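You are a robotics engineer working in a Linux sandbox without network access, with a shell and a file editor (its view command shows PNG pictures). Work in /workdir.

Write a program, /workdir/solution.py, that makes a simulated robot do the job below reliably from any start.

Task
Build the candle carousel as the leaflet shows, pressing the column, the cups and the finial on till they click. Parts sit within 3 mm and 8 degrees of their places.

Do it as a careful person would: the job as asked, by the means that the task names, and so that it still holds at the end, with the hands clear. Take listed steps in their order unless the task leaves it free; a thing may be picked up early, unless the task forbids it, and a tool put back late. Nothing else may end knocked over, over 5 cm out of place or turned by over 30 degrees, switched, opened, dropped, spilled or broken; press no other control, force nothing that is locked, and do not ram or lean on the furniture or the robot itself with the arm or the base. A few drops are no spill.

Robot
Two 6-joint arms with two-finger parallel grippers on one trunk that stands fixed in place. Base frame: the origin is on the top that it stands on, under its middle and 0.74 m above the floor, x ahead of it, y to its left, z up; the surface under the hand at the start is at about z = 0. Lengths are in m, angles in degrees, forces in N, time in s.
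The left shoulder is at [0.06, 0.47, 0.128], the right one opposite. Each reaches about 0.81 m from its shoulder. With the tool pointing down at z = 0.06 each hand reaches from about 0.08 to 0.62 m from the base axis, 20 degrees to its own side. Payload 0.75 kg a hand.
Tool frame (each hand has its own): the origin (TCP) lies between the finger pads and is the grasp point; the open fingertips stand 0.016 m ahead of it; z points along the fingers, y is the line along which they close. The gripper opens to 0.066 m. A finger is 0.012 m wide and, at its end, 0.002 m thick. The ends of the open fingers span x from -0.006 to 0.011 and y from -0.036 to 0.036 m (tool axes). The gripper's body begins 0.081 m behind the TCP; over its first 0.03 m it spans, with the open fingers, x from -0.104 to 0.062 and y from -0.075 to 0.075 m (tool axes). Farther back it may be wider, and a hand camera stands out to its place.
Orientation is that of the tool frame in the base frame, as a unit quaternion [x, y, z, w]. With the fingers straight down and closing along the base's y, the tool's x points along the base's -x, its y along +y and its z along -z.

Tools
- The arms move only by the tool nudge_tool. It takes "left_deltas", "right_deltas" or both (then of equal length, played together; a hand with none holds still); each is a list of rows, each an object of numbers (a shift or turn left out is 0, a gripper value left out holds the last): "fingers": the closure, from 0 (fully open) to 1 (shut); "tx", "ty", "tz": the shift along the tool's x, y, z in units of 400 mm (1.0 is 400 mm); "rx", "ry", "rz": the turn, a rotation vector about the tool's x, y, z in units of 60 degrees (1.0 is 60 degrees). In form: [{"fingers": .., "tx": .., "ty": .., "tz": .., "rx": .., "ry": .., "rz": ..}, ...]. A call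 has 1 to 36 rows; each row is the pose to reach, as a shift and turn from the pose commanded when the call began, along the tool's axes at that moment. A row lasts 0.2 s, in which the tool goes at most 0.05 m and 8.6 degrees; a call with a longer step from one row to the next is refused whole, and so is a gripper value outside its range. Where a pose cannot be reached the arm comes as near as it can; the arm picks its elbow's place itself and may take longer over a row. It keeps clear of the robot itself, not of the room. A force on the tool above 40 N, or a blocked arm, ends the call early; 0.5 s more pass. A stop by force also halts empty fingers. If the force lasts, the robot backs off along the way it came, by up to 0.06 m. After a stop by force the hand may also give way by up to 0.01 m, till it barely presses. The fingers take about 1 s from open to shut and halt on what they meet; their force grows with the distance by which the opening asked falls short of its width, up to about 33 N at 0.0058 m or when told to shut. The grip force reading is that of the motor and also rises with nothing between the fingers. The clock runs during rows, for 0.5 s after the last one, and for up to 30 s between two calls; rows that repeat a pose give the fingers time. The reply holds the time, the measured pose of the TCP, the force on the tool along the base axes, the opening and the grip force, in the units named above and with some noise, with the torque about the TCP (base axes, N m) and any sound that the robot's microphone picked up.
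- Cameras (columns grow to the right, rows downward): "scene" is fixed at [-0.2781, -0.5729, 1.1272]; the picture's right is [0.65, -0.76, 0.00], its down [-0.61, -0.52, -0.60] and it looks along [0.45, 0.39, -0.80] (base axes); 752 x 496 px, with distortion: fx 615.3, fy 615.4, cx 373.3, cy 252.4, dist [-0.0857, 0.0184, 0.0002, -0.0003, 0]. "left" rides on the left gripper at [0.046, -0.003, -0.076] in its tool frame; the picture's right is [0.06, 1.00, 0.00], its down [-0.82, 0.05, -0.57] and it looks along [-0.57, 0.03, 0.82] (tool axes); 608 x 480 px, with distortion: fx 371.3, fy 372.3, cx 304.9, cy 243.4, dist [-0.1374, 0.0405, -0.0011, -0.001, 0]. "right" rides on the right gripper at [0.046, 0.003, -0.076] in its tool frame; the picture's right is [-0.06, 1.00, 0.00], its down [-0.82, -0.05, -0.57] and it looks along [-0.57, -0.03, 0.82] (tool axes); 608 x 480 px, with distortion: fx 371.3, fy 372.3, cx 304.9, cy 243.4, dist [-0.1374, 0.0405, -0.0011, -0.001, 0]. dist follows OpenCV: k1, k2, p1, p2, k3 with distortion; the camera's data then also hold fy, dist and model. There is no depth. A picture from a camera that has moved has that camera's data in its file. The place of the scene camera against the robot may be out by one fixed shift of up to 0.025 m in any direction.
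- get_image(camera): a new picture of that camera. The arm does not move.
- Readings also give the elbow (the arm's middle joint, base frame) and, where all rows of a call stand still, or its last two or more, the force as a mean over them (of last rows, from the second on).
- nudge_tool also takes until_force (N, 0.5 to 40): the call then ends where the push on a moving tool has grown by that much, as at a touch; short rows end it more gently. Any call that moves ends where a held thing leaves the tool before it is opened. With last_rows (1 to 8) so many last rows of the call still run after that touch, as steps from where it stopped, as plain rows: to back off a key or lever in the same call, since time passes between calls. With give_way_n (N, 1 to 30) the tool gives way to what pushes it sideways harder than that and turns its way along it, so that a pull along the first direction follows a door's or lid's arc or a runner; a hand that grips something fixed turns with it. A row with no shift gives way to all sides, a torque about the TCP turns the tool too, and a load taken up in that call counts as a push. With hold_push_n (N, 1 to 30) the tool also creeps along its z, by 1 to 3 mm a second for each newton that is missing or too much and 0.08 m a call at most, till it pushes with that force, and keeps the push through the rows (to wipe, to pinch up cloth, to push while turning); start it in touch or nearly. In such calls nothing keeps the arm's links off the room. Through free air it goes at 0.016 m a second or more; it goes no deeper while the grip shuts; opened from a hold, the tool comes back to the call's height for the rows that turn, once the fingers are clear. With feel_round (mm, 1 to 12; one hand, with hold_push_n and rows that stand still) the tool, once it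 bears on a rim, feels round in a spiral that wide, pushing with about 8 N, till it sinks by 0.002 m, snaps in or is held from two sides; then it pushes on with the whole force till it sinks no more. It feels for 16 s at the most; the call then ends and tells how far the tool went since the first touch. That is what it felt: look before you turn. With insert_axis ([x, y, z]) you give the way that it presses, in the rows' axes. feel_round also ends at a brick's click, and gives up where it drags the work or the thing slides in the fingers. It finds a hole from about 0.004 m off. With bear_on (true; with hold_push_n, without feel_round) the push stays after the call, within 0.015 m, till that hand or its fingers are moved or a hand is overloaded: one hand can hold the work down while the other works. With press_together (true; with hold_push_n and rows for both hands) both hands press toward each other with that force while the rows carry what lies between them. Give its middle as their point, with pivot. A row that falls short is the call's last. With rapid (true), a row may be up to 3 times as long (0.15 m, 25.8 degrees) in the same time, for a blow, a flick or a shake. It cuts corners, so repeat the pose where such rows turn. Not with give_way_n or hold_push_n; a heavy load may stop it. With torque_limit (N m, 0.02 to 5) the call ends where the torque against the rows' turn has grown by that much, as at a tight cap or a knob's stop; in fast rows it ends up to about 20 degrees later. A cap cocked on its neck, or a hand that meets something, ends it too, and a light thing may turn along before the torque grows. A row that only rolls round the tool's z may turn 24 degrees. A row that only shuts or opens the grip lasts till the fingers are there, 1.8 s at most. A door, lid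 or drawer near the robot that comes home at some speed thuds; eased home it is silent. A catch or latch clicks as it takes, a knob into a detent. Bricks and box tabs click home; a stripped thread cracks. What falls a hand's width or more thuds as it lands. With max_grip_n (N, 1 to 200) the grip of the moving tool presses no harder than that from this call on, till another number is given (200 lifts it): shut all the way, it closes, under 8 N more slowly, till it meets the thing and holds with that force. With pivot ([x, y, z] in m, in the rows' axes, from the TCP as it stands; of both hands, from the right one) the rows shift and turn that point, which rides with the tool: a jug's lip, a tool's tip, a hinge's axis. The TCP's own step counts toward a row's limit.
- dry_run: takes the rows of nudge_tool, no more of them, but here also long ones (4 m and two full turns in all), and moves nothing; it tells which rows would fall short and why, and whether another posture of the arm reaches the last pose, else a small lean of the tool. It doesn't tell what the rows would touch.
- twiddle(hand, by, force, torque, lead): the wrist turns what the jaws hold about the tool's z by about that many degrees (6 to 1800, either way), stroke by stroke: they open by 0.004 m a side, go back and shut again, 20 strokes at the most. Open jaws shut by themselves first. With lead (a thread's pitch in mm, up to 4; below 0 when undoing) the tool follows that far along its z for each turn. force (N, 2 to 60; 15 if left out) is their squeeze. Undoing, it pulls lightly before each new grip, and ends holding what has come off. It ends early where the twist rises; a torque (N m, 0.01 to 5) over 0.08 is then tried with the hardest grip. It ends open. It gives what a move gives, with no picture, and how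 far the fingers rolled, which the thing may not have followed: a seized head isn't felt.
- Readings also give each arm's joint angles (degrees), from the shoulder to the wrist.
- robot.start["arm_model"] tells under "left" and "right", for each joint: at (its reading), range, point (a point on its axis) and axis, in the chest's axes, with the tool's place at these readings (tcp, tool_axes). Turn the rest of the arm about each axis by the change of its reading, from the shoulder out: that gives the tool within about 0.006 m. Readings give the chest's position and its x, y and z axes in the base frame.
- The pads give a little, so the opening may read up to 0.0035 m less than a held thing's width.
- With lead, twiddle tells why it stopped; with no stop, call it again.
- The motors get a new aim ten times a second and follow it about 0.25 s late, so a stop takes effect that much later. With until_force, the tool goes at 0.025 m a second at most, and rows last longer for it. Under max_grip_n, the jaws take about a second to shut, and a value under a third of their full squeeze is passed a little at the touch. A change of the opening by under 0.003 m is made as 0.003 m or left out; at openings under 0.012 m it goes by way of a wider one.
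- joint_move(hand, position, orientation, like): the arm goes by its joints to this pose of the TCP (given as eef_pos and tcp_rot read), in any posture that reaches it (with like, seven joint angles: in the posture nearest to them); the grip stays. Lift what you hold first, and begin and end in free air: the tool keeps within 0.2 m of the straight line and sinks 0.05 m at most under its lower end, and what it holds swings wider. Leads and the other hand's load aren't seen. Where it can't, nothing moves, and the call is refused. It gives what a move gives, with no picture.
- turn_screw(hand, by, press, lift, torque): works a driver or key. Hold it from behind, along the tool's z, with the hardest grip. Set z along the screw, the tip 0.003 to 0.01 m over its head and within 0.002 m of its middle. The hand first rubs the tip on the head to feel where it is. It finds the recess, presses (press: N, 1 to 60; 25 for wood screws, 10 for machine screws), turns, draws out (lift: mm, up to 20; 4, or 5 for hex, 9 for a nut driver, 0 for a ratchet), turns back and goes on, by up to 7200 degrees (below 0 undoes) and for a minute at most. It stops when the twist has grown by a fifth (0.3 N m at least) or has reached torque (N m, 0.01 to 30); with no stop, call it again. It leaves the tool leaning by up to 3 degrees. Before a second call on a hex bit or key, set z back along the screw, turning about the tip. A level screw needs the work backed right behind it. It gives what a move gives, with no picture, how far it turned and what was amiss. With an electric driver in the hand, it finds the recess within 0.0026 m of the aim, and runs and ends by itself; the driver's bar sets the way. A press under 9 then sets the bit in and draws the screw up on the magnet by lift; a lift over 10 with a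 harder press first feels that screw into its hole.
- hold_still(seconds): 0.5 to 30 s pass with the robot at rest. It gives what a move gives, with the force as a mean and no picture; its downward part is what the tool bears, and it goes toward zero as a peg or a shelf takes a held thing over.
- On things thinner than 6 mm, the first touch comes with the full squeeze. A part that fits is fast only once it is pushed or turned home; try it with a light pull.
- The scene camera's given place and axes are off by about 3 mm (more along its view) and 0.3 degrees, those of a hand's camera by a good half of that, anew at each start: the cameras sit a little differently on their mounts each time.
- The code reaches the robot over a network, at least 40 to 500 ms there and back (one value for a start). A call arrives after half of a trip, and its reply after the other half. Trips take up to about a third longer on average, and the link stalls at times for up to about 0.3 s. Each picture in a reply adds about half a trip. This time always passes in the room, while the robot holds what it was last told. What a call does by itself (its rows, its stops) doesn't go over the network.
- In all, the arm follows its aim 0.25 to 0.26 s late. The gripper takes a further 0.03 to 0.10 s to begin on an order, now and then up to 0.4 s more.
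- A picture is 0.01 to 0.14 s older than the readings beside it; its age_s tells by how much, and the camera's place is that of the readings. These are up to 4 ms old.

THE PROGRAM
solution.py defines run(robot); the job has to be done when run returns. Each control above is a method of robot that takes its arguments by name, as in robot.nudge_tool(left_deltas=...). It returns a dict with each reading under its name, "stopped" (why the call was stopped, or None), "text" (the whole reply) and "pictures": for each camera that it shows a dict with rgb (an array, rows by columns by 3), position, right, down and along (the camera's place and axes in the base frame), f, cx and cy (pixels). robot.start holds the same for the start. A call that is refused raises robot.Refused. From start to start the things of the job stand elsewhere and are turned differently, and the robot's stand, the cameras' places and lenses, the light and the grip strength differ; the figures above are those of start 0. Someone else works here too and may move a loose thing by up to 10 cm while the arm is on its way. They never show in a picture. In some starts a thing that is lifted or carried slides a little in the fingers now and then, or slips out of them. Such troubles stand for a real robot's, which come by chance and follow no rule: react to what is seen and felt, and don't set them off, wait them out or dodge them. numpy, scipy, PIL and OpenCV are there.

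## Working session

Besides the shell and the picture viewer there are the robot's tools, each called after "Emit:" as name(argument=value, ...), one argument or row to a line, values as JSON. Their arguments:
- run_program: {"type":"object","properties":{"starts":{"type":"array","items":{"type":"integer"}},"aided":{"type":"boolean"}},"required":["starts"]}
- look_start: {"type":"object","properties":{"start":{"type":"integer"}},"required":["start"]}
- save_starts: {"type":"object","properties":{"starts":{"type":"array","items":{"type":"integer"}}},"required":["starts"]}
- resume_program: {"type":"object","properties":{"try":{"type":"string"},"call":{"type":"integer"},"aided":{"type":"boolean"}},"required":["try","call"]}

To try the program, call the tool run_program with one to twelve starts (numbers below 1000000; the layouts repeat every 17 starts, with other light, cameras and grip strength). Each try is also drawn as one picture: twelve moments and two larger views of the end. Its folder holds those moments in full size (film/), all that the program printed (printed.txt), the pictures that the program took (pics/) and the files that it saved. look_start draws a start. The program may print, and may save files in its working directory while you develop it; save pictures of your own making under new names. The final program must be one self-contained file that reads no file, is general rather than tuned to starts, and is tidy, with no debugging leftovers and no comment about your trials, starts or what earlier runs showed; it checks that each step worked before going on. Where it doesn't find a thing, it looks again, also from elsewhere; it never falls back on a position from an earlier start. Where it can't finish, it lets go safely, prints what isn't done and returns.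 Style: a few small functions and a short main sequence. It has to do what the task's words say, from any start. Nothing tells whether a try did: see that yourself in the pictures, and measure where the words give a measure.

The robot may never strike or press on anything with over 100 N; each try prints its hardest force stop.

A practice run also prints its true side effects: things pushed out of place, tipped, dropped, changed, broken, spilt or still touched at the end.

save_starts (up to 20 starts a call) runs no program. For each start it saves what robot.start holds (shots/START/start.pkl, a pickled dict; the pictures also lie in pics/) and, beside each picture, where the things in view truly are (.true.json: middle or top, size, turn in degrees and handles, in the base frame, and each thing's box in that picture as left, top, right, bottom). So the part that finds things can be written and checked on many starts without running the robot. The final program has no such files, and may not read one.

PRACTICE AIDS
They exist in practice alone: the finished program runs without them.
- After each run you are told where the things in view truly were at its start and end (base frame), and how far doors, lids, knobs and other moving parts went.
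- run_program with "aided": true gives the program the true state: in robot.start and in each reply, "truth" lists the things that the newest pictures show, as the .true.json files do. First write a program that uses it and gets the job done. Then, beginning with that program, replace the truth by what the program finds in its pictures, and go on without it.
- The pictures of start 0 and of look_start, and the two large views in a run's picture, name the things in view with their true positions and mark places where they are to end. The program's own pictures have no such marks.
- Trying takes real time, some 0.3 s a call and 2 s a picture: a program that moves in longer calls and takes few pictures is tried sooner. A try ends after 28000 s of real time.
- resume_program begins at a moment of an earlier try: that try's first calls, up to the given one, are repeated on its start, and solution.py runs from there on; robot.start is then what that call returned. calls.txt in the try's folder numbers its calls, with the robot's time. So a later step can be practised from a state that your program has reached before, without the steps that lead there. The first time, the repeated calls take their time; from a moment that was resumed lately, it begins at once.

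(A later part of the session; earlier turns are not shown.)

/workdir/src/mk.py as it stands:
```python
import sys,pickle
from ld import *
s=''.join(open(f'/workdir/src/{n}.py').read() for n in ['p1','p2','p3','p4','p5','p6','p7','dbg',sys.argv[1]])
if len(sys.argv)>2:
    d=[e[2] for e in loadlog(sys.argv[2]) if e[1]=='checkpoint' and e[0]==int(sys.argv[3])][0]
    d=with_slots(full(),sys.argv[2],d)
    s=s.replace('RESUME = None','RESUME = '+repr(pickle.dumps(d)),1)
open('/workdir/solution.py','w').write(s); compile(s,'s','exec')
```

```bash
cd /workdir/src; cat p6.py p7.py
```

```text
# --------------------------------------------------------- looking closely

NEAR_REACHES = (16, 10, 6, 4, 3, 2, 2)          # how far edges are sought in close views, pixels, round by round
HOST_SPREAD = {STAR: (3, 3, 1, 0.1, 0.1, 2), CUP: (0.7, 0.7, 0.3, 0.5, 0.5, 0),
               COLUMN: (0.5, 0.5, 0.5, 1, 1, 0), HUB: (1.5, 1.5, 1.5, 2, 2, 10), SLOT: (3, 3, 0.5, 0, 0, 1)}


def open_wide(arm, relief):
    """Opens the fingers as far as there is room, for a better view."""
    for opening in (0.066, 0.054, 0.044):
        if relief.admits(arm, arm.joints(), opening, 3 * TIGHT)[0]:
            return arm.set_opening(opening)


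def refit(shop, part, views):
    """Updates a loose part's pose from close by; it counts as missing if the last picture lacks it."""
    screens = shop.pieces([part])
    pose, _, _ = fit_pose(views, part.kind, part.pose, FAMILIAR, NEAR_REACHES, screens)
    _, share, _ = fit_pose(views[-1:], part.kind, pose, FAMILIAR, (3, 2), screens)
    say("refit", part.kind.name, f"{share:.2f}", (pose - part.pose)[:3, 3] / MM, show(pose), draw=(views[-1], part.kind, pose))
    if share < 0.55:
        shop.loose.remove(part)
        raise Setback(f"a {part.kind.name} is not where it was")
    part.pose = loose_part(part.kind, pose).pose


def refit_host(shop, host, views):
    """Updates the pose of a built part together with all that rides on it."""
    fan = shop.steps[3][0]
    group = [part for part in shop.built + shop.slots if part.rides_on(host) and part.rides_on(fan) == (host is fan)]
    frame, fits = host.pose, []
    for swing in sorted(range(-180, 180, 12), key=abs) if host.kind is HUB else (0,):
        start = frame @ turn("z", swing) @ inv(frame)
        change, share, shown = fit_outlines(views, [(part.kind, start @ part.pose) for part in group], frame,
                                            HOST_SPREAD[host.kind], NEAR_REACHES[1:], shop.pieces(group), 3)
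        fits.append((share - abs(swing) / 2000, shown, change @ start @ host.pose))
        if share > 0.62:
            break
    share, shown, pose = max(fits, key=lambda fit: fit[0])
    say("host", host.kind.name, f"{share:.2f} {shown:.2f}", (pose - host.pose)[:3, 3] / MM, show(pose), len(fits), draw=(views[-1], host.kind, pose))
    if share < 0.45 and shown > 0.05:
        raise Setback(f"the {host.kind.name} is not where it was")
    host.pose = pose


def squared(kind, held):
    """The pose in the hand that a part takes when the pads close on it."""
    axis = held[:3, 2]
    swing = np.cross(axis, axis * [1, 0, 1] / norm(axis[::2]))
    centre = apply(held, apply(inv(held), [PAD]) * [0, 0, 1])[0]
    held = shift(*centre * [1, 0, 1]) @ motion(np.r_[0, 0, 0, np.degrees(swing)]) @ shift(*-centre) @ held
    return held @ turn("z", wrap(heading(held[1, :2]), 90)) if kind is VANE else held


def has_load(arm):
    return arm.read("opening") > HANDLING[arm.load.kind].width - 6 * MM


def check_hold(arm):
    """Measures how the load lies in the hand; gives the picture with the load masked."""
    kind = arm.load.kind
    if not has_load(arm):
        raise Setback(f"the {kind.name} is not in the hand")
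    view, fits, held = arm.look(), [], squared(kind, arm.load.pose)
    tool = view.pose @ inv(arm.lens())
    frame = tool @ shift(*PAD) @ turn("y", np.degrees(np.arctan2(held[0, 2], held[2, 2])))
    for slide, swing in itertools.product((0, -5, 5, -10, 10, 16, -16, 22), (0, 12, -12, 25, -25)):
        pose = frame @ shift(z=slide * MM) @ turn("y", swing) @ inv(frame) @ tool @ held
        spread = (1.5, 0.2, 1.5, 0.7, 3, 1 if kind.period else 0)
        change, share, _ = fit_outlines([view], [(kind, pose)], frame, spread, NEAR_REACHES)
        fits.append((share - 0.12 * bool(fits), change @ pose))
        if fits[-1][0] > 0.75:
            break
    share, pose = max(fits, key=lambda fit: fit[0])
    say("hold", kind.name, f"{share:.2f} {len(fits)} open {arm.read('opening')}", (inv(tool) @ pose - held)[:3, 3] / MM, rotation_vector(inv(tool) @ pose @ inv(held)), draw=(view, kind, pose))
    arm.load.pose = inv(tool) @ pose
    for piece in placed(pose, kind.pieces):
        view.hide(piece)
    return view


def sits_in(seat, pose, leeway):
    off = inv(seat.pose) @ pose
    return norm(off[:3, 3]) < leeway and tilt(off) < 10


def examine(shop, seat, views, leeway):
    """Notes whether a part sits in this seat, lies there amiss or is not there."""
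    screens = shop.pieces([seat])
    pose, share, shown = fit_pose(views, seat.kind, seat.pose, FAMILIAR, NEAR_REACHES, screens)
    say("examine", seat.kind.name, f"{share:.2f} {shown:.2f}", (inv(seat.pose) @ pose)[:3, 3] / MM, f"{tilt(inv(seat.pose) @ pose):.1f}", draw=(views[-1], seat.kind, pose))
    there = share > (0.4 if seat in shop.built else 0.62)
    amiss = HANDLING[seat.kind].clicks or not sits_in(seat, pose, leeway)
    if shown > 0.2 and seat in shop.built and (not there or (amiss and share > 0.62)):
        shop.built.remove(seat)
    if shown > 0.2 and there and shop.missing(seat.kind) and seat not in shop.built:
        shop.loose.append(loose_part(seat.kind, pose)) if amiss else shop.built.append(seat)


# ------------------------------------------------------- taking and fitting

CAPTURE = 1.6 * MM      # how far a peg may be off its hole
OVERSHOOT = 7 * MM      # how far the hand may pass its goal before the part is taken to have slid in it
DRIFT = 2 * MM          # how far the hand may stray after the touch before the part is taken to tip over in it
HARDEST_PUSH = 33       # newtons
FORK, FORK_OPENING = np.array([0.0028, 0, 0.006]), 0.013    # where the finial's tip lies between pressing fingers


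def nearest_grip(part, tool, grip):
    """The tool pose for a grip, turned about a round part's axis to lie nearest to the given one."""
    tools = part.pose @ turn("z", np.arange(0, 360, part.kind.period or 1)) @ grip
    return tools[norm(rotation_vector(inv(tool) @ tools), axis=1).argmin()]


def close_in(arm, tool):
    arm.settle(tool @ shift(z=-0.017), within=1.5 * MM)
    arm.glide(tool @ shift(z=-0.003), 0.25)
    arm.settle(tool, within=0.8 * MM)
    if norm((arm.tool() - tool)[:3, 3]) > 4 * MM:
        raise Setback(f"the {arm.side} hand does not get to its place")


def take(shop, arm, part, grip):
    """Picks a loose part up."""
    tool = part.pose @ grip
    travel(arm, shop.relief(), arm.solve(tool @ shift(z=-STAND_OFF)))
    open_wide(arm, shop.relief([part], part.floor()))
    views = [arm.look()]
    refit(shop, part, views)
    arm.set_opening(HANDLING[part.kind].width + SLACK)
    arm.glide(nearest_grip(part, tool, grip) @ shift(z=-0.022))
    refit(shop, part, views + [arm.look()])
    tool = nearest_grip(part, tool, grip)
    close_in(arm, tool)
    say("grasp err", (inv(tool) @ arm.tool())[:3, 3] / MM, arm.read("wrist_force"), arm.joints())
    shop.loose.remove(part)
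    arm.load, arm.clicked = Part(part.kind, squared(part.kind, inv(arm.tool()) @ part.pose)), False
    arm.set_opening(0)
    arm.glide(shift(z=LIFT) @ tool, 0.25)


def withdraw(arm):
    """Draws the hand back along its fingers, as far as the arm lets it."""
    tools = np.array([arm.tool() @ shift(z=-share * STAND_OFF) for share in np.linspace(1, 0.3, 8)])
    arm.glide(tools[in_range(arm.solve(tools), 2).argmax()], 0.3)


def let_go(arm, relief):
    opening, arm.load = HANDLING[arm.load.kind].width + SLACK, None
    arm.set_opening(opening if relief.admits(arm, arm.joints(), opening, 0)[0] else opening - SLACK / 2)
    withdraw(arm)


def best_place(shop, arm, places):
    """The first of these places that the arm can bring its load to, with the handiest turn about its axis."""
    for place in places:
        costs, spins = placing_costs(shop, arm, place)
        if np.isfinite(costs.min()):
            return place, spins[costs.argmin()]
    raise Setback(f"the {arm.load.kind.name} cannot be set down as it is held")


def spy_on_host(shop, arm, seat, tool, view):
    """Moves to where the camera sees the seat and its host past the fingers and the load."""
    steps = shop.dice.uniform([-70, -90, -90, 0, -35, 0], [20, 90, 20, 0, 15, 0], (600, 6)) * shop.dice.random((600, 1))
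    tools = np.array([tool @ motion(step * [MM, MM, MM, 1, 1, 1]) for step in steps])
    rim = apply(seat.pose, np.r_[ring(0.016, 0, 12), ring(0.004, HANDLING[seat.kind].entry, 12)])
    host, relief, joints, merit = seat.host.skin()[::5], shop.relief(), arm.solve(tools), -norm(steps, axis=1) / 400
    for index, camera in enumerate(tools @ arm.lens()):
        view.pose = camera
        merit[index] += 0.7 * view.shows(view.project(rim)).mean() + view.shows(view.project(host)).mean()
    merit[~in_range(joints, -6)] -= 0.5
    merit[~relief.admits(arm, joints, arm.read("opening"), ROOMY, arm.load.skin())] = -np.inf
    if np.isinf(merit.max()):
        raise Setback(f"the seat of the {seat.kind.name} cannot be looked at")
    travel(arm, relief, joints[merit.argmax()])


def sink(arm, how, tip, goal):
    """Lowers a point of the tool to the goal, steering while it is free and pressing where it is held up.

    Gives how far above the goal it ends, and where it first touched."""
    def gap():
        return apply(arm.tool(), [tip])[0] - goal

    plunge, height = arm.plunger(tip), gap()[2]
    depth, aside, force, touch, waits = 0, np.zeros(2), 0, None, 4
    while not arm.clicked and arm.read("wrist_force")[2] < HARDEST_PUSH and gap()[2] > -OVERSHOOT:
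        held_up = depth - (height - gap()[2]) > 4.5 * MM
        if touch is None and (held_up or gap()[2] < how.entry - MM):
            touch = gap()[:2]
        drift = np.zeros(2) if touch is None else gap()[:2] - touch
        if touch is None:
            aside -= 0.7 * gap()[:2]
        elif how.clicks and norm(drift) > DRIFT:
            aside -= 0.5 * drift
        if held_up:
            force += 2.5
        elif touch is None and waits and gap()[2] < how.entry + 5 * MM and norm(gap()[:2]) > 0.7 * MM:
            waits -= 1
        else:
            depth += 2.5 * MM
        under_way = gap()[2] < how.inside and (how.clicks or gap()[2] > 1.5 * MM)
        if force > how.pushes[bool(under_way)] or norm(drift) > 2.5 * DRIFT:
            break
        plunge(depth, aside, force)
        say(f"  down {depth / MM:.1f} {force:.0f}", gap() / MM, arm.read("wrist_force"))
    end = gap()
    say("end", end / MM, arm.read("wrist_force")[2], arm.clicked)
    arm.relax()
    return end[2], end[:2] if touch is None else touch


def entry_pose(seat):
    """The pose in which a part is pushed into its seat; the hub tips toward a vane that bears on it."""
    if seat.kind is not VANE:
        return seat.pose
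    return shift(*seat.pose[:3, 3]) @ turn("z", heading(seat.pose[:, 0])) @ turn("y", DROOP)


def insert(shop, arm, seat, spin):
    """Tries spot after spot round the seat, the likeliest first, till the load goes in."""
    def caught(spot):
        return np.exp(-(norm(spots - spot, axis=1) / CAPTURE) ** 4)

    how, foot = HANDLING[seat.kind], np.array([0, 0, seat.kind.corners[:, 2].min()])
    spots = np.mgrid[-4:4.1:0.5, -4:4.1:0.5].reshape(2, -1).T * MM
    sight = (seat.pose @ spin)[:2, :3] @ (foot - apply(inv(arm.load.pose), [CAMERA])[0]) / 0.11
    odds = np.exp(-norm(spots - 0.5 * np.outer(spots @ sight, sight) / max(sight @ sight, 1), axis=1) / (1.3 * MM))
    for _ in range(7):
        arm.glide(shift(z=how.entry + 12 * MM) @ entry_pose(seat) @ spin @ inv(arm.load.pose), 0.25)
        view = check_hold(arm)
        if seat.host.kind is HUB:
            refit_host(shop, seat.host, [view])
        spot = max(spots, key=lambda spot: caught(spot) @ odds)
        pose, tip = entry_pose(seat) @ spin, apply(arm.load.pose, [foot])[0]
        goal = apply(seat.pose, [foot + [0, 0, how.entry]])[0] + [*spot, -how.entry]
        hover = shift(*goal + [0, 0, how.entry + 10 * MM] - apply(pose, [foot])[0]) @ pose
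        if not shop.relief().admits(arm, arm.reach(hover @ inv(arm.load.pose)), arm.read("opening"), 0)[0]:
            raise Setback(f"the {seat.kind.name} has turned too far in the hand")
        arm.settle(hover @ inv(arm.load.pose), tip, MM)
        say("hover", spot / MM, (apply(arm.tool(), [tip])[0] - goal) / MM, arm.joints())
        height, touch = sink(arm, how, tip, goal)
        entered = -OVERSHOOT < height < how.inside
        say("touch", seat.kind.name, arm.clicked or entered and (not how.clicks or seat.kind is FINIAL), touch / MM)
        if arm.clicked if seat.kind in (COLUMN, CUP) else entered:
            return
        if not entered:
            odds *= 1 - 0.93 * caught(spot + touch)
    raise Setback(f"the {seat.kind.name} does not go into its seat")


def fit(shop, arm, seat, spin, view):
    """Carries the load to a seat, puts it in, lets go and looks whether it sits there."""
    spy_on_host(shop, arm, seat, shift(z=LIFT) @ seat.pose @ spin @ inv(arm.load.pose), view)
    views = [check_hold(arm)]
    if seat.host.kind in (CUP, COLUMN):
        refit_host(shop, shop.star, views)
    refit_host(shop, seat.host, views)
    travel(arm, shop.relief(), arm.reach(shift(z=LIFT) @ seat.pose @ spin @ inv(arm.load.pose)))
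    insert(shop, arm, seat, spin)
    if seat not in sum(shop.steps, []) or (seat.kind is FINIAL and not arm.clicked):
        shop.loose.append(Part(seat.kind, seat.pose))
        return let_go(arm, shop.relief(shop.loose[-1:]))
    shop.built.append(seat)
    let_go(arm, shop.relief([seat]))
    open_wide(arm, shop.relief())
    views = [arm.look()]
    if seat.kind in (HUB, VANE):
        refit_host(shop, seat if seat.kind is HUB else seat.host, views)
    if not arm.clicked:
        examine(shop, seat, views, 5 * MM)
    if seat not in shop.built:
        raise Setback(f"the {seat.kind.name} did not stay in its seat")


def lay_down(shop, arm, place, spin):
    """Sets the load down on the board and notes how it lies."""
    tool = place.pose @ spin @ inv(arm.load.pose)
    travel(arm, shop.relief(), arm.reach(shift(z=LIFT) @ tool))
    arm.glide(shift(z=12 * MM) @ tool, 0.25)
    check_hold(arm)
    sink(arm, Handling((), 0, (), 0, 0, (0, 0)), arm.load.middle(), place.middle())
    let_go(arm, shop.relief(floor=0))
    shop.loose.append(place)
    open_wide(arm, shop.relief())
    refit(shop, place, [arm.look()])


def deliver(shop, arm, places):
    """Brings the load to the first of these places that it can go to, or else to any free place."""
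    view = check_hold(arm)
    places = itertools.chain(places, shop.stands(arm.load.kind), resting_places(shop, arm.load))
    place, spin = best_place(shop, arm, places)
    say("to", show(place.pose), bool(place.host))
    fit(shop, arm, place, spin, view) if place.host else lay_down(shop, arm, place, spin)


def move(shop, part, place, number, grip):
    arm = shop.arms[number]
    say("MOVE", part.kind.name, arm.side, "from", show(part.pose), "to", show(place.pose), bool(place.host), "lean", round(np.degrees(np.arctan2(-grip[2, 0], -grip[2, 2]))))
    shop.use(arm)
    take(shop, arm, part, grip)
    deliver(shop, arm, [place])


def shove(shop, part):
    """Pushes a part along the table with shut fingers."""
    arm, start, end = best_shove(shop, part)
    say("SHOVE", part.kind.name, arm.side, show(part.pose), "tool", show(start), (end - start)[:3, 3] / MM)
    shop.use(arm)
    arm.set_opening(0)
    travel(arm, shop.relief(), arm.solve(start @ shift(z=-STAND_OFF)))
    arm.glide(start @ shift(z=-0.022))
    close_in(arm, start)
    shop.loose.remove(part)
    arm.glide(end, 0.15)
    withdraw(arm)


def press_finial(shop, finial, seat):
    """Presses the finial, which stands on its pin, till it clicks: the fingers bear on its cone like a fork."""
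    leans = np.array([[0], [73], [-73], [66], [-66], [59], [-59]])
    forks = shift(z=0.034) @ pointing_down(np.arange(0, 360, 15), leans) @ shift(*-FORK)
    costs = np.array([awkwardness(arm, shop.relief([finial]), FINIAL, seat.pose @ forks) for arm in shop.arms])
    costs += np.minimum(abs(leans), 73 - abs(leans)) / 14 + shop.stumbles * shop.dice.random(costs.shape)
    if np.isinf(costs.min()):
        raise Setback("no hand can press the finial")
    number, *best = np.unravel_index(costs.argmin(), costs.shape)
    arm, fork = shop.arms[number], seat.pose @ forks[tuple(best)]
    say("PRESS", arm.side, leans[best[0]], costs.min(), show(fork))
    shop.use(arm)
    travel(arm, shop.relief(), arm.solve(fork @ shift(z=-STAND_OFF)))
    open_wide(arm, shop.relief())
    refit(shop, finial, [arm.look()])
    if not sits_in(seat, finial.pose, 8 * MM):
        raise Setback("the finial does not stand on its pin")
    fork, arm.clicked = shift(*(finial.pose - seat.pose)[:2, 3]) @ fork, False
    arm.glide(shift(z=0.022) @ fork, 0.25)
    arm.settle(shift(z=0.02) @ fork, FORK, MM)
    arm.set_opening(FORK_OPENING)
    with contextlib.suppress(Setback):
        sink(arm, Handling((), 0, (), 0.006, 0, (45, 45)), FORK, apply(fork, [FORK])[0])
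    if arm.clicked:
        shop.loose.remove(finial)
        shop.built.append(seat)
    arm.set_opening(HANDLING[FINIAL].width + SLACK)
    withdraw(arm)
    if not arm.clicked:
        raise Setback("the finial does not click")


def turn_fan(shop, hub, angle):
    """Turns the hub, by sixty degrees at the most, with a vane that lies loosely between the fingers."""
    axis, options, play = shift(*hub.pose[:3, 3]), [], np.sign(angle) * 9
    arc = axis @ turn("z", np.linspace(0, np.clip(angle, -60, 60) + play, 8)) @ inv(axis)
    astride = grips(VANE)[0][:, 0, ::2][grips(VANE)[1][:, ::2] < UNFIT]
    vanes = [part for part in shop.built if part.host is hub]
    for vane, arm in itertools.product(vanes, [arm for arm in shop.arms if not arm.load]):
        tools = arc[:, None] @ vane.pose @ astride
        joints, relief = arm.solve(tools), shop.relief(vanes)
        costs = awkwardness(arm, shop.relief([vane]), VANE, tools[0]) + awkwardness(arm, relief, VANE, tools[-1])
        costs[~(in_range(joints).all(0) & (abs(np.diff(joints, axis=0)).max((0, 2)) < 25))] = np.inf
        options.append((costs.min(), arm, vane, astride[costs.argmin()]))
    cost, arm, vane, grip = min(options, key=lambda option: option[0], default=[np.inf] * 4)
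    if np.isinf(cost):
        raise Setback("no hand can turn the hub")
    say("TURN", angle, cost, arm.side, show(vane.pose))
    shop.use(arm)
    travel(arm, shop.relief(), arm.solve(vane.pose @ grip @ shift(z=-STAND_OFF)))
    open_wide(arm, shop.relief())
    refit_host(shop, hub, [arm.look()])
    arm.set_opening(0.022)
    arm.glide(vane.pose @ grip @ shift(z=-0.022))
    close_in(arm, vane.pose @ grip)
    arc = arc[:2 + np.cumprod(in_range(arm.solve(arc[2:] @ vane.pose @ grip @ shift(z=-STAND_OFF)))).sum()]
    arm.follow(arm.reach(arc[1:] @ vane.pose @ grip), 0.25, rest=1)
    hub.pose = arc[-1] @ hub.pose @ turn("z", -play)
    withdraw(arm)
    open_wide(arm, shop.relief())
    refit_host(shop, hub, [arm.look()])


# ------------------------------------------------------------------ the job

PATIENCE = 10       # setbacks in a row after which the work is given up


def prepare(shop):
    """Calibrates the arms and finds the star base and the parts."""
    high = shop.lookout()
    for arm in shop.arms:
        travel(arm, high, PARKED)
    shop.star.pose = calibrate(shop.arms, high)
    shop.built, shop.kit, shop.trouble_spot = [shop.star], shop.star.pose[:2, 3], None
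    search(shop)
    shop.racks = racks_under(shop.loose)
    shop.slots = slots_under(shop.loose)
    say(show(shop.star.pose), {kind.name: shop.missing(kind) for kind in STOCK}, [arm.jaws[:3, 3] / MM for arm in shop.arms])


def back_off(shop, arm):
    """Takes the arm out of the work; it keeps its load unless that is lost or has clicked home."""
    shop.trouble_spot = arm.tool()[:3, 3]
    if arm.load:
        arm.set_opening(0)
        if arm.clicked and HANDLING[arm.load.kind].clicks:
            seats = [seat for seat in shop.free(sum(shop.steps, [])) if seat.kind is arm.load.kind]
            shop.built.append(min(seats, key=lambda seat: norm(seat.middle() - shop.trouble_spot)))
            let_go(arm, shop.relief(shop.built[-1:]))
        elif not has_load(arm):
            arm.set_opening(HANDLING[arm.load.kind].width + SLACK / 2)
            arm.load = None
    for up, back in [(LIFT, 0), (LIFT, 0.02)] if arm.load else [(0, 0.03), (LIFT, 0)]:
        if not shop.relief().admits(arm, arm.joints(), arm.read("opening"), ROOMY, arm.load and arm.load.skin())[0]:
            with contextlib.suppress(Setback):
                arm.glide(shift(z=up) @ arm.tool() @ shift(z=-back), 0.25)
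    travel(arm, shop.relief(), PARKED)
    if not arm.load:
        arm.set_opening(0.066)


def find_star(shop, views):
    """Measures the star base where it was, or else where it has been moved to."""
    with contextlib.suppress(Setback):
        return refit_host(shop, shop.star, views)
    found = [sighting for view in views for sighting in sightings(view, STAR, STAR.rests, BOARD)]
    for pose in confirmed(views, STAR, found):
        yaw = heading(shop.star.pose[:, 0])
        shop.star.pose = shift(*pose[:2, 3], BOARD) @ turn("z", yaw + wrap(heading(pose[:, 0]) - yaw, 72))
        return refit_host(shop, shop.star, views)
    raise Setback("the star base is not to be seen")


def inspect(shop):
    """Looks at the carousel from both sides and notes what sits on it."""
    top = max(part.skin()[:, 2].max() for part in shop.built)
    point = np.r_[shop.star.pose[:2, 3], max(0.04, top - 0.1)]
    sides = (1, -1) if shop.busy is shop.arms[0] else (-1, 1)
    views = [shop.look(point + [0, 0.02 * side, 0], 2 * shop.stumbles + (side < 0), side) for side in sides]
    find_star(shop, views)
    for seats in shop.steps:
        for seat in seats:
            if seat.kind is HUB and seat in shop.built:
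                with contextlib.suppress(Setback):
                    refit_host(shop, seat, views)
            bare = not any(part.host is seat for part in shop.built)
            if bare and not (seat in shop.built and HANDLING[seat.kind].clicks):
                examine(shop, seat, views, 10 * MM)
        if shop.free(seats):
            break


def advance(shop, seats):
    """Makes the next move toward filling these seats."""
    if seats[0].kind is VANE and len(seats) < STOCK[VANE] and (angle := fan_turn(shop, seats)):
        return turn_fan(shop, seats[0].host, angle)
    for arm in shop.arms:
        if arm.load:
            shop.use(arm)
            return deliver(shop, arm, [seat for seat in seats if seat.kind is arm.load.kind and shop.stumbles % 3])
    for finial in shop.due(FINIAL):
        if seats[0].kind is FINIAL and sits_in(seats[0], finial.pose, 8 * MM):
            return press_finial(shop, finial, seats[0])
    if planned := next_move(shop, seats):
        return move(shop, *planned)
    shove(shop, max(shop.due(seats[0].kind), key=lambda part: tilt(part.pose)))
    raise Setback(f"a {seats[0].kind.name} lay where no hand could take it")


def build(shop):
    """Works through the leaflet's steps from where the work stands, and checks the result."""
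    for seats in shop.steps:
        if shop.free(seats) and seats[0].kind in (CUP, CANDLE, HUB) and not any(arm.load for arm in shop.arms):
            for early in finial_moves(shop):
                move(shop, *early)
        for _ in range(4 * len(seats) + 4):
            if count := len(shop.free(seats)):
                advance(shop, shop.free(seats))
                shop.stumbles *= len(shop.free(seats)) == count
                checkpoint(shop)
        if shop.free(seats):
            raise Setback(f"the moves do not bring the {seats[0].kind.name} to its seat")
    inspect(shop)
    if shop.free(sum(shop.steps, [])):
        raise Setback("a part has left its seat")


def take_stock(shop):
    """Finds out how things stand, at the start or after a setback."""
    if not shop.built:
        return prepare(shop)
    if shop.busy:
        back_off(shop, shop.busy)
    inspect(shop)
    search(shop)


def finish(shop, troubles):
    """Sets down what is still held, takes the hands clear and tells what is not done."""
    for arm in shop.arms:
        with contextlib.suppress(*troubles):
            shop.use(arm)
            back_off(shop, arm)
            if arm.load:
                deliver(shop, arm, [])
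                back_off(shop, arm)
    undone = [seat.kind.name for seat in shop.free(sum(shop.steps, []))]
    print("Not fitted: " + ", ".join(undone) if undone else "The carousel is built.")


def run(robot):
    shop, troubles = Workshop(robot), (Setback, robot.Refused, ValueError, cv2.error)
    while shop.stumbles < PATIENCE:
        try:
            take_stock(shop)
            build(shop)
            break
        except troubles as trouble:
            print("Setback:", trouble)
            say("SETBACK", trouble)
            shop.stumbles += 1
    finish(shop, troubles)
```

```bash
cd /workdir/src; OMP_NUM_THREADS=1 python mk.py x8; ls -la ../solution.py; cat /workdir/sy /workdir/st
```

```text
-rw-r--r-- 1 agent agent 94876 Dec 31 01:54 ../solution.py
#!/usr/bin/env python3
"""sy run from to [exclude-regex] [include-regex]"""
import sys,re,glob
f=sorted(glob.glob(f'/workdir/runs/{sys.argv[1]}*'))[0]+'/say.txt'; a,b=int(sys.argv[2]),int(sys.argv[3])
ex='stops so far.*N\'\\]$|checkpoint'+('|'+sys.argv[4] if len(sys.argv)>4 and sys.argv[4] else '')
for l in open(f):
    m=re.match(r'\[(\d+) \d+s\] (.*)',l)
    if not m: print(l.rstrip()[:160]); continue
    if a<=int(m[1])<=b and (not re.search(ex,m[2]) or 'heard' in l or 'stopped' in l) and (len(sys.argv)<6 or re.search(sys.argv[5],m[2])):
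        t=re.sub(r'\s+',' ',m[2]).replace('[ ','[').replace(' ]',']').replace('NOTE nudge_tool ','').replace('. ',' ').replace('.]',']')
        t=re.sub(r'(\d\d\d|\d\d)\.\d+',r'\1',t); t=re.sub(r'; the commanded pose.*|\(the readings.*','',t)
        print(m[1],t[:150])
#!/usr/bin/env python3
"""st run [kind]: insertion statistics"""
import sys,re,glob,collections
tot=collections.defaultdict(list)
for d in sorted(glob.glob(f'/workdir/runs/{sys.argv[1]}*')):
  line=collections.defaultdict(str)
  for l in open(d+'/say.txt'):
    m=re.match(r'\[(\d+) \d+s\] (.*)',l)
    if not m: continue
    n,t=int(m[1]),m[2]; nums=lambda s:[float(x) for x in re.findall(r'-?\d+\.?\d*',s)]
    if t.startswith('end'): end=nums(t); ck=t.split()[-1]=='True'
    if t.startswith('touch'):
        w=t.split(); ok=w[2]=='True'; line[w[1]]+='+' if ok else '-'; tot[w[1]].append((ok,end))
        if sys.argv[2:]==[w[1]] and (not ok or len(sys.argv)>3): print(d[-3:],n,w[2],end,ck)
  print(d[-3:],' '.join(f'{k[:3]} {v}' for k,v in line.items()))
import numpy as np
np.set_printoptions(precision=1,suppress=True)
for k,v in tot.items():
    g=np.array([e for ok,e in v if ok]); print(k,len(g),'of',len(v),'xy rms',np.sqrt((g[:,:2]**2).sum(1).mean()).round(1),'z',np.percentile(g[:,2],[0,10,50,90,100]),'F',np.percentile(g[:,3],[0,50,100]))
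```

Emit:
run_program(
  starts=[408,410,411,413,415,416,418,420,422,424],
)

```text
start 408: the program ran to its end; ended at 2593 s after 1396 calls; force stops 0; side effects: none; picture: runs/030_start408/film.png
truly, at the start (base frame, m): star base middle [0.337, -0.042, 0.03], turned -90.0 degrees; carousel candle middle [0.303, 0.321, 0.059], turned -90.0 degrees; carousel candle middle [0.303, 0.277, 0.059], turned -90.0 degrees; carousel candle middle [0.303, 0.233, 0.059], turned -90.0 degrees; carousel candle middle [0.303, 0.189, 0.059], turned -90.0 degrees; carousel candle middle [0.303, 0.145, 0.059], turned -90.0 degrees; fan hub middle [0.468, -0.177, 0.033], turned -90.0 degrees; fan vane middle [0.443, 0.32, 0.041], turned 0.0 degrees; fan vane middle [0.443, 0.258, 0.041], turned 0.0 degrees; fan vane middle [0.443, 0.196, 0.041], turned 0.0 degrees; fan vane middle [0.443, -0.28, 0.041], turned 0.0 degrees; fan vane middle [0.443, -0.342, 0.041], turned 0.0 degrees; fan vane middle [0.443, -0.404, 0.041], turned 0.0 degrees; centre column middle [0.394, 0.115, 0.027], turned -168.0 degrees; candle cup middle [0.166, -0.192, 0.015], turned 157.0 degrees; candle cup middle [0.371, -0.212, 0.027], turned 55.0 degrees
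truly, at the end (base frame, m): star base middle [0.337, -0.042, 0.03], turned -90.0 degrees; carousel candle middle [0.26, -0.091, 0.086], turned 0.0 degrees; carousel candle middle [0.354, 0.037, 0.087], turned 106.0 degrees; carousel candle middle [0.26, 0.007, 0.087], turned 30.0 degrees; carousel candle middle [0.412, -0.042, 0.086], turned 149.0 degrees; carousel candle middle [0.355, -0.122, 0.087], turned -133.0 degrees; fan hub middle [0.328, -0.042, 0.207], turned -4.0 degrees; fan vane middle [0.257, -0.038, 0.203], turned 177.0 degrees; fan vane middle [0.359, -0.106, 0.209], turned -64.0 degrees; fan vane middle [0.367, 0.017, 0.205], turned 56.0 degrees; fan vane middle [0.296, 0.022, 0.203], turned 116.0 degrees; fan vane middle [0.289, -0.101, 0.206], turned -123.0 degrees; fan vane middle [0.399, -0.046, 0.208], turned -4.0 degrees; centre column middle [0.328, -0.042, 0.124], turned 45.0 degrees; candle cup middle [0.354, 0.038, 0.049], turned 179.0 degrees; candle cup middle [0.26, 0.007, 0.049], turned -116.0 degrees
dropped finial
dropped cup
dropped vane
dropped vane
The carousel is built.

start 410: the program ran to its end; ended at 2114 s after 1417 calls; force stops 0; side effects: none; picture: runs/030_start410/film.png
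truly, at the start (base frame, m): star base middle [0.337, -0.042, 0.03], turned -90.0 degrees; carousel candle middle [0.303, 0.321, 0.059], turned -90.0 degrees; carousel candle middle [0.303, 0.277, 0.059], turned -90.0 degrees; carousel candle middle [0.303, 0.233, 0.059], turned -90.0 degrees; carousel candle middle [0.303, 0.189, 0.059], turned -90.0 degrees; carousel candle middle [0.303, 0.145, 0.059], turned -90.0 degrees; fan hub middle [0.468, -0.177, 0.033], turned -90.0 degrees; fan vane middle [0.443, 0.32, 0.041], turned 0.0 degrees; fan vane middle [0.443, 0.258, 0.041], turned 0.0 degrees; fan vane middle [0.443, 0.196, 0.041], turned 0.0 degrees; fan vane middle [0.443, -0.28, 0.041], turned 0.0 degrees; fan vane middle [0.443, -0.342, 0.041], turned 0.0 degrees; fan vane middle [0.443, -0.404, 0.041], turned 0.0 degrees; centre column middle [0.481, 0.14, 0.027], turned 65.0 degrees; candle cup middle [0.267, -0.249, 0.027], turned 56.0 degrees; candle cup middle [0.346, -0.205, 0.027], turned -139.0 degrees
truly, at the end (base frame, m): star base middle [0.337, -0.042, 0.03], turned -90.0 degrees; carousel candle middle [0.412, -0.042, 0.086], turned -38.0 degrees; carousel candle middle [0.354, 0.038, 0.086], turned -61.0 degrees; carousel candle middle [0.26, 0.008, 0.086], turned -70.0 degrees; carousel candle middle [0.26, -0.092, 0.087], turned 177.0 degrees; carousel candle middle [0.354, -0.12, 0.087], turned -97.0 degrees; fan hub middle [0.327, -0.042, 0.207], turned 179.0 degrees; fan vane middle [0.364, 0.019, 0.207], turned 59.0 degrees; fan vane middle [0.291, -0.103, 0.204], turned -121.0 degrees; fan vane middle [0.362, -0.104, 0.208], turned -61.0 degrees; fan vane middle [0.399, -0.043, 0.209], turned -1.0 degrees; fan vane middle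 [0.256, -0.041, 0.203], turned 179.0 degrees; fan vane middle [0.293, 0.02, 0.204], turned 119.0 degrees; centre column middle [0.328, -0.042, 0.124], turned -25.0 degrees; candle cup middle [0.26, -0.092, 0.049], turned -45.0 degrees; candle cup middle [0.26, 0.007, 0.049], turned -157.0 degrees
dropped column
dropped vane
dropped vane
dropped finial
GIVEN UP finial
Not fitted: finial

start 411: the program ran to its end; ended at 2099 s after 1332 calls; force stops 0; side effects: carousel finial is still touched; picture: runs/030_start411/film.png
truly, at the start (base frame, m): star base middle [0.287, -0.092, 0.03], turned -90.0 degrees; carousel candle middle [0.253, 0.271, 0.059], turned -90.0 degrees; carousel candle middle [0.253, 0.227, 0.059], turned -90.0 degrees; carousel candle middle [0.253, 0.183, 0.059], turned -90.0 degrees; carousel candle middle [0.253, 0.139, 0.059], turned -90.0 degrees; carousel candle middle [0.253, 0.095, 0.059], turned -90.0 degrees; fan hub middle [0.418, -0.227, 0.033], turned -90.0 degrees; fan vane middle [0.393, 0.27, 0.041], turned 0.0 degrees; fan vane middle [0.393, 0.208, 0.041], turned 0.0 degrees; fan vane middle [0.393, 0.146, 0.041], turned 0.0 degrees; fan vane middle [0.393, -0.33, 0.041], turned 0.0 degrees; fan vane middle [0.393, -0.392, 0.041], turned 0.0 degrees; fan vane middle [0.393, -0.454, 0.041], turned 0.0 degrees; centre column middle [0.372, 0.051, 0.027], turned -28.0 degrees; candle cup middle [0.192, -0.277, 0.027], turned -25.0 degrees; candle cup middle [0.28, -0.279, 0.027], turned 92.0 degrees
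truly, at the end (base frame, m): star base middle [0.287, -0.092, 0.03], turned -90.0 degrees; carousel candle middle [0.21, -0.042, 0.086], turned -149.0 degrees; carousel candle middle [0.304, -0.012, 0.086], turned 141.0 degrees; carousel candle middle [0.362, -0.092, 0.086], turned 3.0 degrees; carousel candle middle [0.21, -0.141, 0.086], turned -105.0 degrees; carousel candle middle [0.304, -0.171, 0.086], turned -45.0 degrees; fan hub middle [0.278, -0.092, 0.207], turned 176.0 degrees; fan vane middle [0.238, -0.151, 0.206], turned -124.0 degrees; fan vane middle [0.207, -0.087, 0.206], turned 176.0 degrees; fan vane middle [0.318, -0.033, 0.205], turned 56.0 degrees; fan vane middle [0.349, -0.096, 0.208], turned -4.0 degrees; fan vane middle [0.247, -0.028, 0.203], turned 116.0 degrees; fan vane middle [0.309, -0.156, 0.208], turned -64.0 degrees; centre column middle [0.278, -0.092, 0.124], turned -166.0 degrees; candle cup middle [0.304, -0.012, 0.049], turned -36.0 degrees; candle cup middle [0.21, -0.042, 0.049], turned -38.0 degrees
dropped candle
dropped vane
dropped finial
GIVEN UP finial
Not fitted: finial

start 413: the program ran to its end; ended at 1528 s after 1021 calls; force stops 0; side effects: carousel vane is still touched; picture: runs/030_start413/film.png
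truly, at the start (base frame, m): star base middle [0.337, 0.008, 0.03], turned -90.0 degrees; carousel candle middle [0.303, 0.371, 0.059], turned -90.0 degrees; carousel candle middle [0.303, 0.327, 0.059], turned -90.0 degrees; carousel candle middle [0.303, 0.283, 0.059], turned -90.0 degrees; carousel candle middle [0.303, 0.239, 0.059], turned -90.0 degrees; carousel candle middle [0.303, 0.195, 0.059], turned -90.0 degrees; fan hub middle [0.468, -0.127, 0.033], turned -90.0 degrees; fan vane middle [0.443, 0.37, 0.041], turned 0.0 degrees; fan vane middle [0.443, 0.308, 0.04], turned 0.0 degrees; fan vane middle [0.443, 0.246, 0.041], turned 0.0 degrees; fan vane middle [0.443, -0.23, 0.041], turned 0.0 degrees; fan vane middle [0.443, -0.292, 0.041], turned 0.0 degrees; fan vane middle [0.443, -0.354, 0.041], turned 0.0 degrees; centre column middle [0.512, -0.049, 0.024], turned 16.0 degrees; candle cup middle [0.326, -0.16, 0.027], turned -152.0 degrees; candle cup middle [0.197, -0.218, 0.019], turned 177.0 degrees
truly, at the end (base frame, m): star base middle [0.337, 0.008, 0.03], turned -90.0 degrees; carousel candle middle [0.412, 0.008, 0.086], turned 17.0 degrees; carousel candle middle [0.354, 0.087, 0.087], turned 28.0 degrees; carousel candle middle [0.26, 0.058, 0.086], turned -51.0 degrees; carousel candle middle [0.26, -0.042, 0.086], turned -38.0 degrees; carousel candle middle [0.354, -0.071, 0.086], turned -41.0 degrees; fan hub middle [0.328, 0.008, 0.207], turned -25.0 degrees; fan vane middle [0.443, 0.37, 0.041], turned 0.0 degrees; fan vane middle [0.443, 0.308, 0.041], turned 0.0 degrees; fan vane middle [0.443, 0.246, 0.041], turned 0.0 degrees; fan vane middle [0.423, -0.264, 0.052], turned 0.0 degrees; fan vane middle [0.334, -0.063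, 0.202], turned -85.0 degrees; fan vane middle [0.497, -0.197, 0.025], turned -69.0 degrees; centre column middle [0.328, 0.008, 0.124], turned -102.0 degrees; candle cup middle [0.412, 0.008, 0.049], turned -134.0 degrees; candle cup middle [0.354, -0.071, 0.049], turned -172.0 degrees
dropped candle
dropped vane
GIVEN UP vane
Not fitted: vane, vane, vane, vane, vane, finial

start 415: the program ran to its end; ended at 2504 s after 1468 calls; force stops 0; side effects: none; picture: runs/030_start415/film.png
truly, at the start (base frame, m): star base middle [0.337, -0.042, 0.03], turned -90.0 degrees; carousel candle middle [0.303, 0.321, 0.059], turned -90.0 degrees; carousel candle middle [0.303, 0.277, 0.059], turned -90.0 degrees; carousel candle middle [0.303, 0.233, 0.059], turned -90.0 degrees; carousel candle middle [0.303, 0.189, 0.059], turned -90.0 degrees; carousel candle middle [0.303, 0.145, 0.059], turned -90.0 degrees; fan hub middle [0.468, -0.177, 0.033], turned -90.0 degrees; fan vane middle [0.443, 0.32, 0.041], turned 0.0 degrees; fan vane middle [0.443, 0.258, 0.041], turned 0.0 degrees; fan vane middle [0.443, 0.196, 0.041], turned 0.0 degrees; fan vane middle [0.443, -0.28, 0.041], turned 0.0 degrees; fan vane middle [0.443, -0.342, 0.041], turned 0.0 degrees; fan vane middle [0.443, -0.404, 0.041], turned 0.0 degrees; centre column middle [0.454, 0.118, 0.027], turned -135.0 degrees; candle cup middle [0.2, -0.271, 0.015], turned -52.0 degrees; candle cup middle [0.317, -0.21, 0.027], turned -4.0 degrees
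truly, at the end (base frame, m): star base middle [0.337, -0.041, 0.03], turned -90.0 degrees; carousel candle middle [0.261, -0.091, 0.086], turned 38.0 degrees; carousel candle middle [0.26, 0.008, 0.086], turned 96.0 degrees; carousel candle middle [0.354, 0.038, 0.086], turned 118.0 degrees; carousel candle middle [0.413, -0.042, 0.087], turned 9.0 degrees; carousel candle middle [0.354, -0.121, 0.087], turned -43.0 degrees; fan hub middle [0.328, -0.042, 0.207], turned -152.0 degrees; fan vane middle [0.265, -0.076, 0.202], turned -152.0 degrees; fan vane middle [0.326, -0.113, 0.203], turned -92.0 degrees; fan vane middle [0.391, -0.008, 0.209], turned 28.0 degrees; fan vane middle [0.314, -0.137, 0.196], turned -170.0 degrees; fan vane middle [0.267, -0.005, 0.205], turned 148.0 degrees; fan vane middle [0.388, -0.079, 0.206], turned -32.0 degrees; centre column middle [0.328, -0.041, 0.124], turned 44.0 degrees; candle cup middle [0.412, -0.041, 0.049], turned -47.0 degrees; candle cup middle [0.354, -0.121, 0.049], turned -61.0 degrees
dropped cup
dropped vane
dropped vane
GIVEN UP vane
dropped finial
The carousel is built.

start 416: the program ran to its end; ended at 2903 s after 1541 calls; force stops 0; side effects: none; picture: runs/030_start416/film.png
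truly, at the start (base frame, m): star base middle [0.337, 0.008, 0.03], turned -90.0 degrees; carousel candle middle [0.303, 0.371, 0.059], turned -90.0 degrees; carousel candle middle [0.303, 0.327, 0.059], turned -90.0 degrees; carousel candle middle [0.303, 0.283, 0.059], turned -90.0 degrees; carousel candle middle [0.303, 0.239, 0.059], turned -90.0 degrees; carousel candle middle [0.303, 0.195, 0.059], turned -90.0 degrees; fan hub middle [0.468, -0.127, 0.033], turned -90.0 degrees; fan vane middle [0.443, 0.37, 0.041], turned 0.0 degrees; fan vane middle [0.443, 0.308, 0.041], turned 0.0 degrees; fan vane middle [0.443, 0.246, 0.041], turned 0.0 degrees; fan vane middle [0.443, -0.23, 0.041], turned 0.0 degrees; fan vane middle [0.443, -0.292, 0.041], turned 0.0 degrees; fan vane middle [0.443, -0.354, 0.041], turned 0.0 degrees; centre column middle [0.424, 0.183, 0.027], turned 164.0 degrees; candle cup middle [0.24, -0.261, 0.027], turned 166.0 degrees; candle cup middle [0.37, -0.148, 0.027], turned 65.0 degrees
truly, at the end (base frame, m): star base middle [0.337, 0.008, 0.03], turned -90.0 degrees; carousel candle middle [0.26, -0.041, 0.086], turned 11.0 degrees; carousel candle middle [0.354, 0.089, 0.086], turned 27.0 degrees; carousel candle middle [0.412, 0.008, 0.087], turned -118.0 degrees; carousel candle middle [0.26, 0.057, 0.086], turned -108.0 degrees; carousel candle middle [0.354, -0.072, 0.086], turned -144.0 degrees; fan hub middle [0.328, 0.008, 0.207], turned -84.0 degrees; fan vane middle [0.27, -0.034, 0.203], turned -144.0 degrees; fan vane middle [0.386, 0.049, 0.208], turned 36.0 degrees; fan vane middle [0.263, 0.037, 0.203], turned 156.0 degrees; fan vane middle [0.335, -0.063, 0.206], turned -84.0 degrees; fan vane middle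 [0.321, 0.079, 0.205], turned 96.0 degrees; fan vane middle [0.59, -0.255, 0.013], turned -72.0 degrees; centre column middle [0.328, 0.008, 0.124], turned 41.0 degrees; candle cup middle [0.354, -0.072, 0.049], turned 26.0 degrees; candle cup middle [0.26, -0.041, 0.049], turned -107.0 degrees
dropped finial
dropped candle
dropped vane
GIVEN UP vane
The carousel is built.

start 418: the program ran to its end; ended at 4055 s after 1896 calls; force stops 0; side effects: none; picture: runs/030_start418/film.png
truly, at the start (base frame, m): star base middle [0.337, 0.008, 0.03], turned -90.0 degrees; carousel candle middle [0.303, 0.371, 0.059], turned -90.0 degrees; carousel candle middle [0.303, 0.327, 0.059], turned -90.0 degrees; carousel candle middle [0.303, 0.283, 0.059], turned -90.0 degrees; carousel candle middle [0.303, 0.239, 0.059], turned -90.0 degrees; carousel candle middle [0.303, 0.195, 0.059], turned -90.0 degrees; fan hub middle [0.468, -0.127, 0.033], turned -90.0 degrees; fan vane middle [0.443, 0.37, 0.041], turned 0.0 degrees; fan vane middle [0.443, 0.308, 0.041], turned 0.0 degrees; fan vane middle [0.443, 0.246, 0.041], turned 0.0 degrees; fan vane middle [0.443, -0.23, 0.041], turned 0.0 degrees; fan vane middle [0.443, -0.292, 0.041], turned 0.0 degrees; fan vane middle [0.443, -0.354, 0.041], turned 0.0 degrees; centre column middle [0.481, 0.027, 0.027], turned -117.0 degrees; candle cup middle [0.168, -0.237, 0.015], turned -73.0 degrees; candle cup middle [0.365, -0.168, 0.027], turned -7.0 degrees
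truly, at the end (base frame, m): star base middle [0.337, 0.008, 0.03], turned -90.0 degrees; carousel candle middle [0.412, 0.008, 0.086], turned 22.0 degrees; carousel candle middle [0.26, -0.042, 0.086], turned 79.0 degrees; carousel candle middle [0.354, 0.087, 0.086], turned -39.0 degrees; carousel candle middle [0.26, 0.058, 0.086], turned -87.0 degrees; carousel candle middle [0.354, -0.072, 0.086], turned -23.0 degrees; fan hub middle [0.328, 0.008, 0.207], turned -88.0 degrees; fan vane middle [0.265, 0.041, 0.203], turned 152.0 degrees; fan vane middle [0.268, -0.03, 0.204], turned -148.0 degrees; fan vane middle [0.388, 0.046, 0.207], turned 32.0 degrees; fan vane middle [0.33, -0.063, 0.207], turned -88.0 degrees; fan vane middle [0.325, 0.079, 0.204], turned 92.0 degrees; fan vane middle [0.479, -0.193, 0.025], turned -58.0 degrees; centre column middle [0.328, 0.008, 0.124], turned -25.0 degrees; candle cup middle [0.26, -0.041, 0.049], turned -140.0 degrees; candle cup middle [0.354, 0.088, 0.049], turned 28.0 degrees
dropped column
dropped finial
dropped vane
dropped vane
GIVEN UP vane
The carousel is built.

start 420: the program ran to its end; ended at 3543 s after 1691 calls; force stops 0; side effects: none; picture: runs/030_start420/film.png
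truly, at the start (base frame, m): star base middle [0.337, 0.008, 0.03], turned -90.0 degrees; carousel candle middle [0.303, 0.371, 0.059], turned -90.0 degrees; carousel candle middle [0.303, 0.327, 0.059], turned -90.0 degrees; carousel candle middle [0.303, 0.283, 0.059], turned -90.0 degrees; carousel candle middle [0.303, 0.239, 0.059], turned -90.0 degrees; carousel candle middle [0.303, 0.195, 0.059], turned -90.0 degrees; fan hub middle [0.468, -0.127, 0.033], turned -90.0 degrees; fan vane middle [0.443, 0.37, 0.041], turned 0.0 degrees; fan vane middle [0.443, 0.308, 0.041], turned 0.0 degrees; fan vane middle [0.443, 0.246, 0.041], turned 0.0 degrees; fan vane middle [0.443, -0.23, 0.041], turned 0.0 degrees; fan vane middle [0.443, -0.292, 0.04], turned 0.0 degrees; fan vane middle [0.443, -0.354, 0.041], turned 0.0 degrees; centre column middle [0.484, 0.172, 0.027], turned -110.0 degrees; candle cup middle [0.2, -0.333, 0.018], turned -102.0 degrees; candle cup middle [0.32, -0.184, 0.027], turned 95.0 degrees
truly, at the end (base frame, m): star base middle [0.337, 0.008, 0.03], turned -90.0 degrees; carousel candle middle [0.26, 0.058, 0.086], turned -108.0 degrees; carousel candle middle [0.26, -0.041, 0.086], turned 89.0 degrees; carousel candle middle [0.354, 0.088, 0.086], turned 49.0 degrees; carousel candle middle [0.412, 0.008, 0.086], turned -177.0 degrees; carousel candle middle [0.355, -0.072, 0.086], turned -77.0 degrees; fan hub middle [0.414, -0.052, 0.056], turned -104.0 degrees; fan vane middle [0.443, 0.37, 0.041], turned 0.0 degrees; fan vane middle [0.443, 0.308, 0.041], turned 0.0 degrees; fan vane middle [0.443, 0.246, 0.041], turned 0.0 degrees; fan vane middle [0.443, -0.23, 0.041], turned 0.0 degrees; fan vane middle [0.443,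 -0.292, 0.041], turned 0.0 degrees; fan vane middle [0.443, -0.354, 0.041], turned 0.0 degrees; centre column middle [0.328, 0.008, 0.124], turned 41.0 degrees; candle cup middle [0.412, 0.008, 0.049], turned 166.0 degrees; candle cup middle [0.26, -0.041, 0.049], turned 84.0 degrees
dropped hub
GIVEN UP hub
Not fitted: hub, vane, vane, vane, vane, vane, vane, finial

start 422: the program ran to its end; ended at 2626 s after 1681 calls; force stops 0; side effects: none; picture: runs/030_start422/film.png
truly, at the start (base frame, m): star base middle [0.337, 0.008, 0.03], turned -90.0 degrees; carousel candle middle [0.303, 0.371, 0.059], turned -90.0 degrees; carousel candle middle [0.303, 0.327, 0.059], turned -90.0 degrees; carousel candle middle [0.303, 0.283, 0.059], turned -90.0 degrees; carousel candle middle [0.303, 0.239, 0.059], turned -90.0 degrees; carousel candle middle [0.303, 0.195, 0.059], turned -90.0 degrees; fan hub middle [0.468, -0.127, 0.033], turned -90.0 degrees; fan vane middle [0.443, 0.37, 0.041], turned 0.0 degrees; fan vane middle [0.443, 0.308, 0.04], turned 0.0 degrees; fan vane middle [0.443, 0.246, 0.041], turned 0.0 degrees; fan vane middle [0.443, -0.23, 0.041], turned 0.0 degrees; fan vane middle [0.443, -0.292, 0.041], turned 0.0 degrees; fan vane middle [0.443, -0.354, 0.041], turned 0.0 degrees; centre column middle [0.503, 0.054, 0.026], turned -12.0 degrees; candle cup middle [0.2, -0.345, 0.015], turned 162.0 degrees; candle cup middle [0.342, -0.153, 0.027], turned -37.0 degrees
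truly, at the end (base frame, m): star base middle [0.338, 0.01, 0.03], turned -91.0 degrees; carousel candle middle [0.414, 0.009, 0.086], turned -126.0 degrees; carousel candle middle [0.261, -0.04, 0.086], turned 21.0 degrees; carousel candle middle [0.356, 0.089, 0.086], turned -128.0 degrees; carousel candle middle [0.262, 0.06, 0.086], turned 40.0 degrees; carousel candle middle [0.355, -0.071, 0.086], turned -5.0 degrees; fan hub middle [0.329, 0.01, 0.207], turned -87.0 degrees; fan vane middle [0.266, 0.042, 0.202], turned 153.0 degrees; fan vane middle [0.389, 0.048, 0.208], turned 33.0 degrees; fan vane middle [0.269, -0.029, 0.203], turned -147.0 degrees; fan vane middle [0.333, -0.061, 0.206], turned -87.0 degrees; fan vane middle [0.474, 0.016, 0.025], turned 47.0 degrees; fan vane middle [0.326, 0.081, 0.205], turned 93.0 degrees; centre column middle [0.329, 0.01, 0.124], turned 28.0 degrees; candle cup middle [0.413, 0.009, 0.049], turned 84.0 degrees; candle cup middle [0.262, 0.06, 0.049], turned 170.0 degrees
dropped finial
dropped candle
dropped vane
GIVEN UP vane
The carousel is built.

start 424: the program ran to its end; ended at 4411 s after 2473 calls; force stops 0; side effects: none; picture: runs/030_start424/film.png
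truly, at the start (base frame, m): star base middle [0.337, 0.008, 0.03], turned -90.0 degrees; carousel candle middle [0.303, 0.371, 0.059], turned -90.0 degrees; carousel candle middle [0.303, 0.327, 0.059], turned -90.0 degrees; carousel candle middle [0.303, 0.283, 0.059], turned -90.0 degrees; carousel candle middle [0.303, 0.239, 0.059], turned -90.0 degrees; carousel candle middle [0.303, 0.195, 0.059], turned -90.0 degrees; fan hub middle [0.468, -0.127, 0.033], turned -90.0 degrees; fan vane middle [0.443, 0.37, 0.041], turned 0.0 degrees; fan vane middle [0.443, 0.308, 0.041], turned 0.0 degrees; fan vane middle [0.443, 0.246, 0.041], turned 0.0 degrees; fan vane middle [0.443, -0.23, 0.041], turned 0.0 degrees; fan vane middle [0.443, -0.292, 0.041], turned 0.0 degrees; fan vane middle [0.443, -0.354, 0.041], turned 0.0 degrees; centre column middle [0.498, 0.064, 0.024], turned -31.0 degrees; candle cup middle [0.185, -0.13, 0.015], turned 159.0 degrees; candle cup middle [0.323, -0.215, 0.027], turned -90.0 degrees
truly, at the end (base frame, m): star base middle [0.337, 0.008, 0.03], turned -90.0 degrees; carousel candle middle [0.259, 0.057, 0.086], turned -39.0 degrees; carousel candle middle [0.412, 0.008, 0.086], turned -125.0 degrees; carousel candle middle [0.354, 0.087, 0.086], turned 114.0 degrees; carousel candle middle [0.26, -0.042, 0.086], turned -15.0 degrees; carousel candle middle [0.355, -0.072, 0.086], turned -153.0 degrees; fan hub middle [0.328, 0.007, 0.207], turned -94.0 degrees; fan vane middle [0.392, 0.039, 0.206], turned 26.0 degrees; fan vane middle [0.264, -0.024, 0.205], turned -154.0 degrees; fan vane middle [0.333, 0.078, 0.204], turned 86.0 degrees; fan vane middle [0.441, -0.221, 0.037], turned -3.0 degrees; fan vane middle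 [0.269, 0.047, 0.203], turned 146.0 degrees; fan vane middle [0.387, -0.032, 0.208], turned -34.0 degrees; centre column middle [0.328, 0.008, 0.124], turned 168.0 degrees; candle cup middle [0.354, 0.088, 0.049], turned -146.0 degrees; candle cup middle [0.355, -0.072, 0.049], turned -93.0 degrees
dropped candle
dropped vane
dropped vane
GIVEN UP vane
dropped finial
GIVEN UP finial
Not fitted: finial
```

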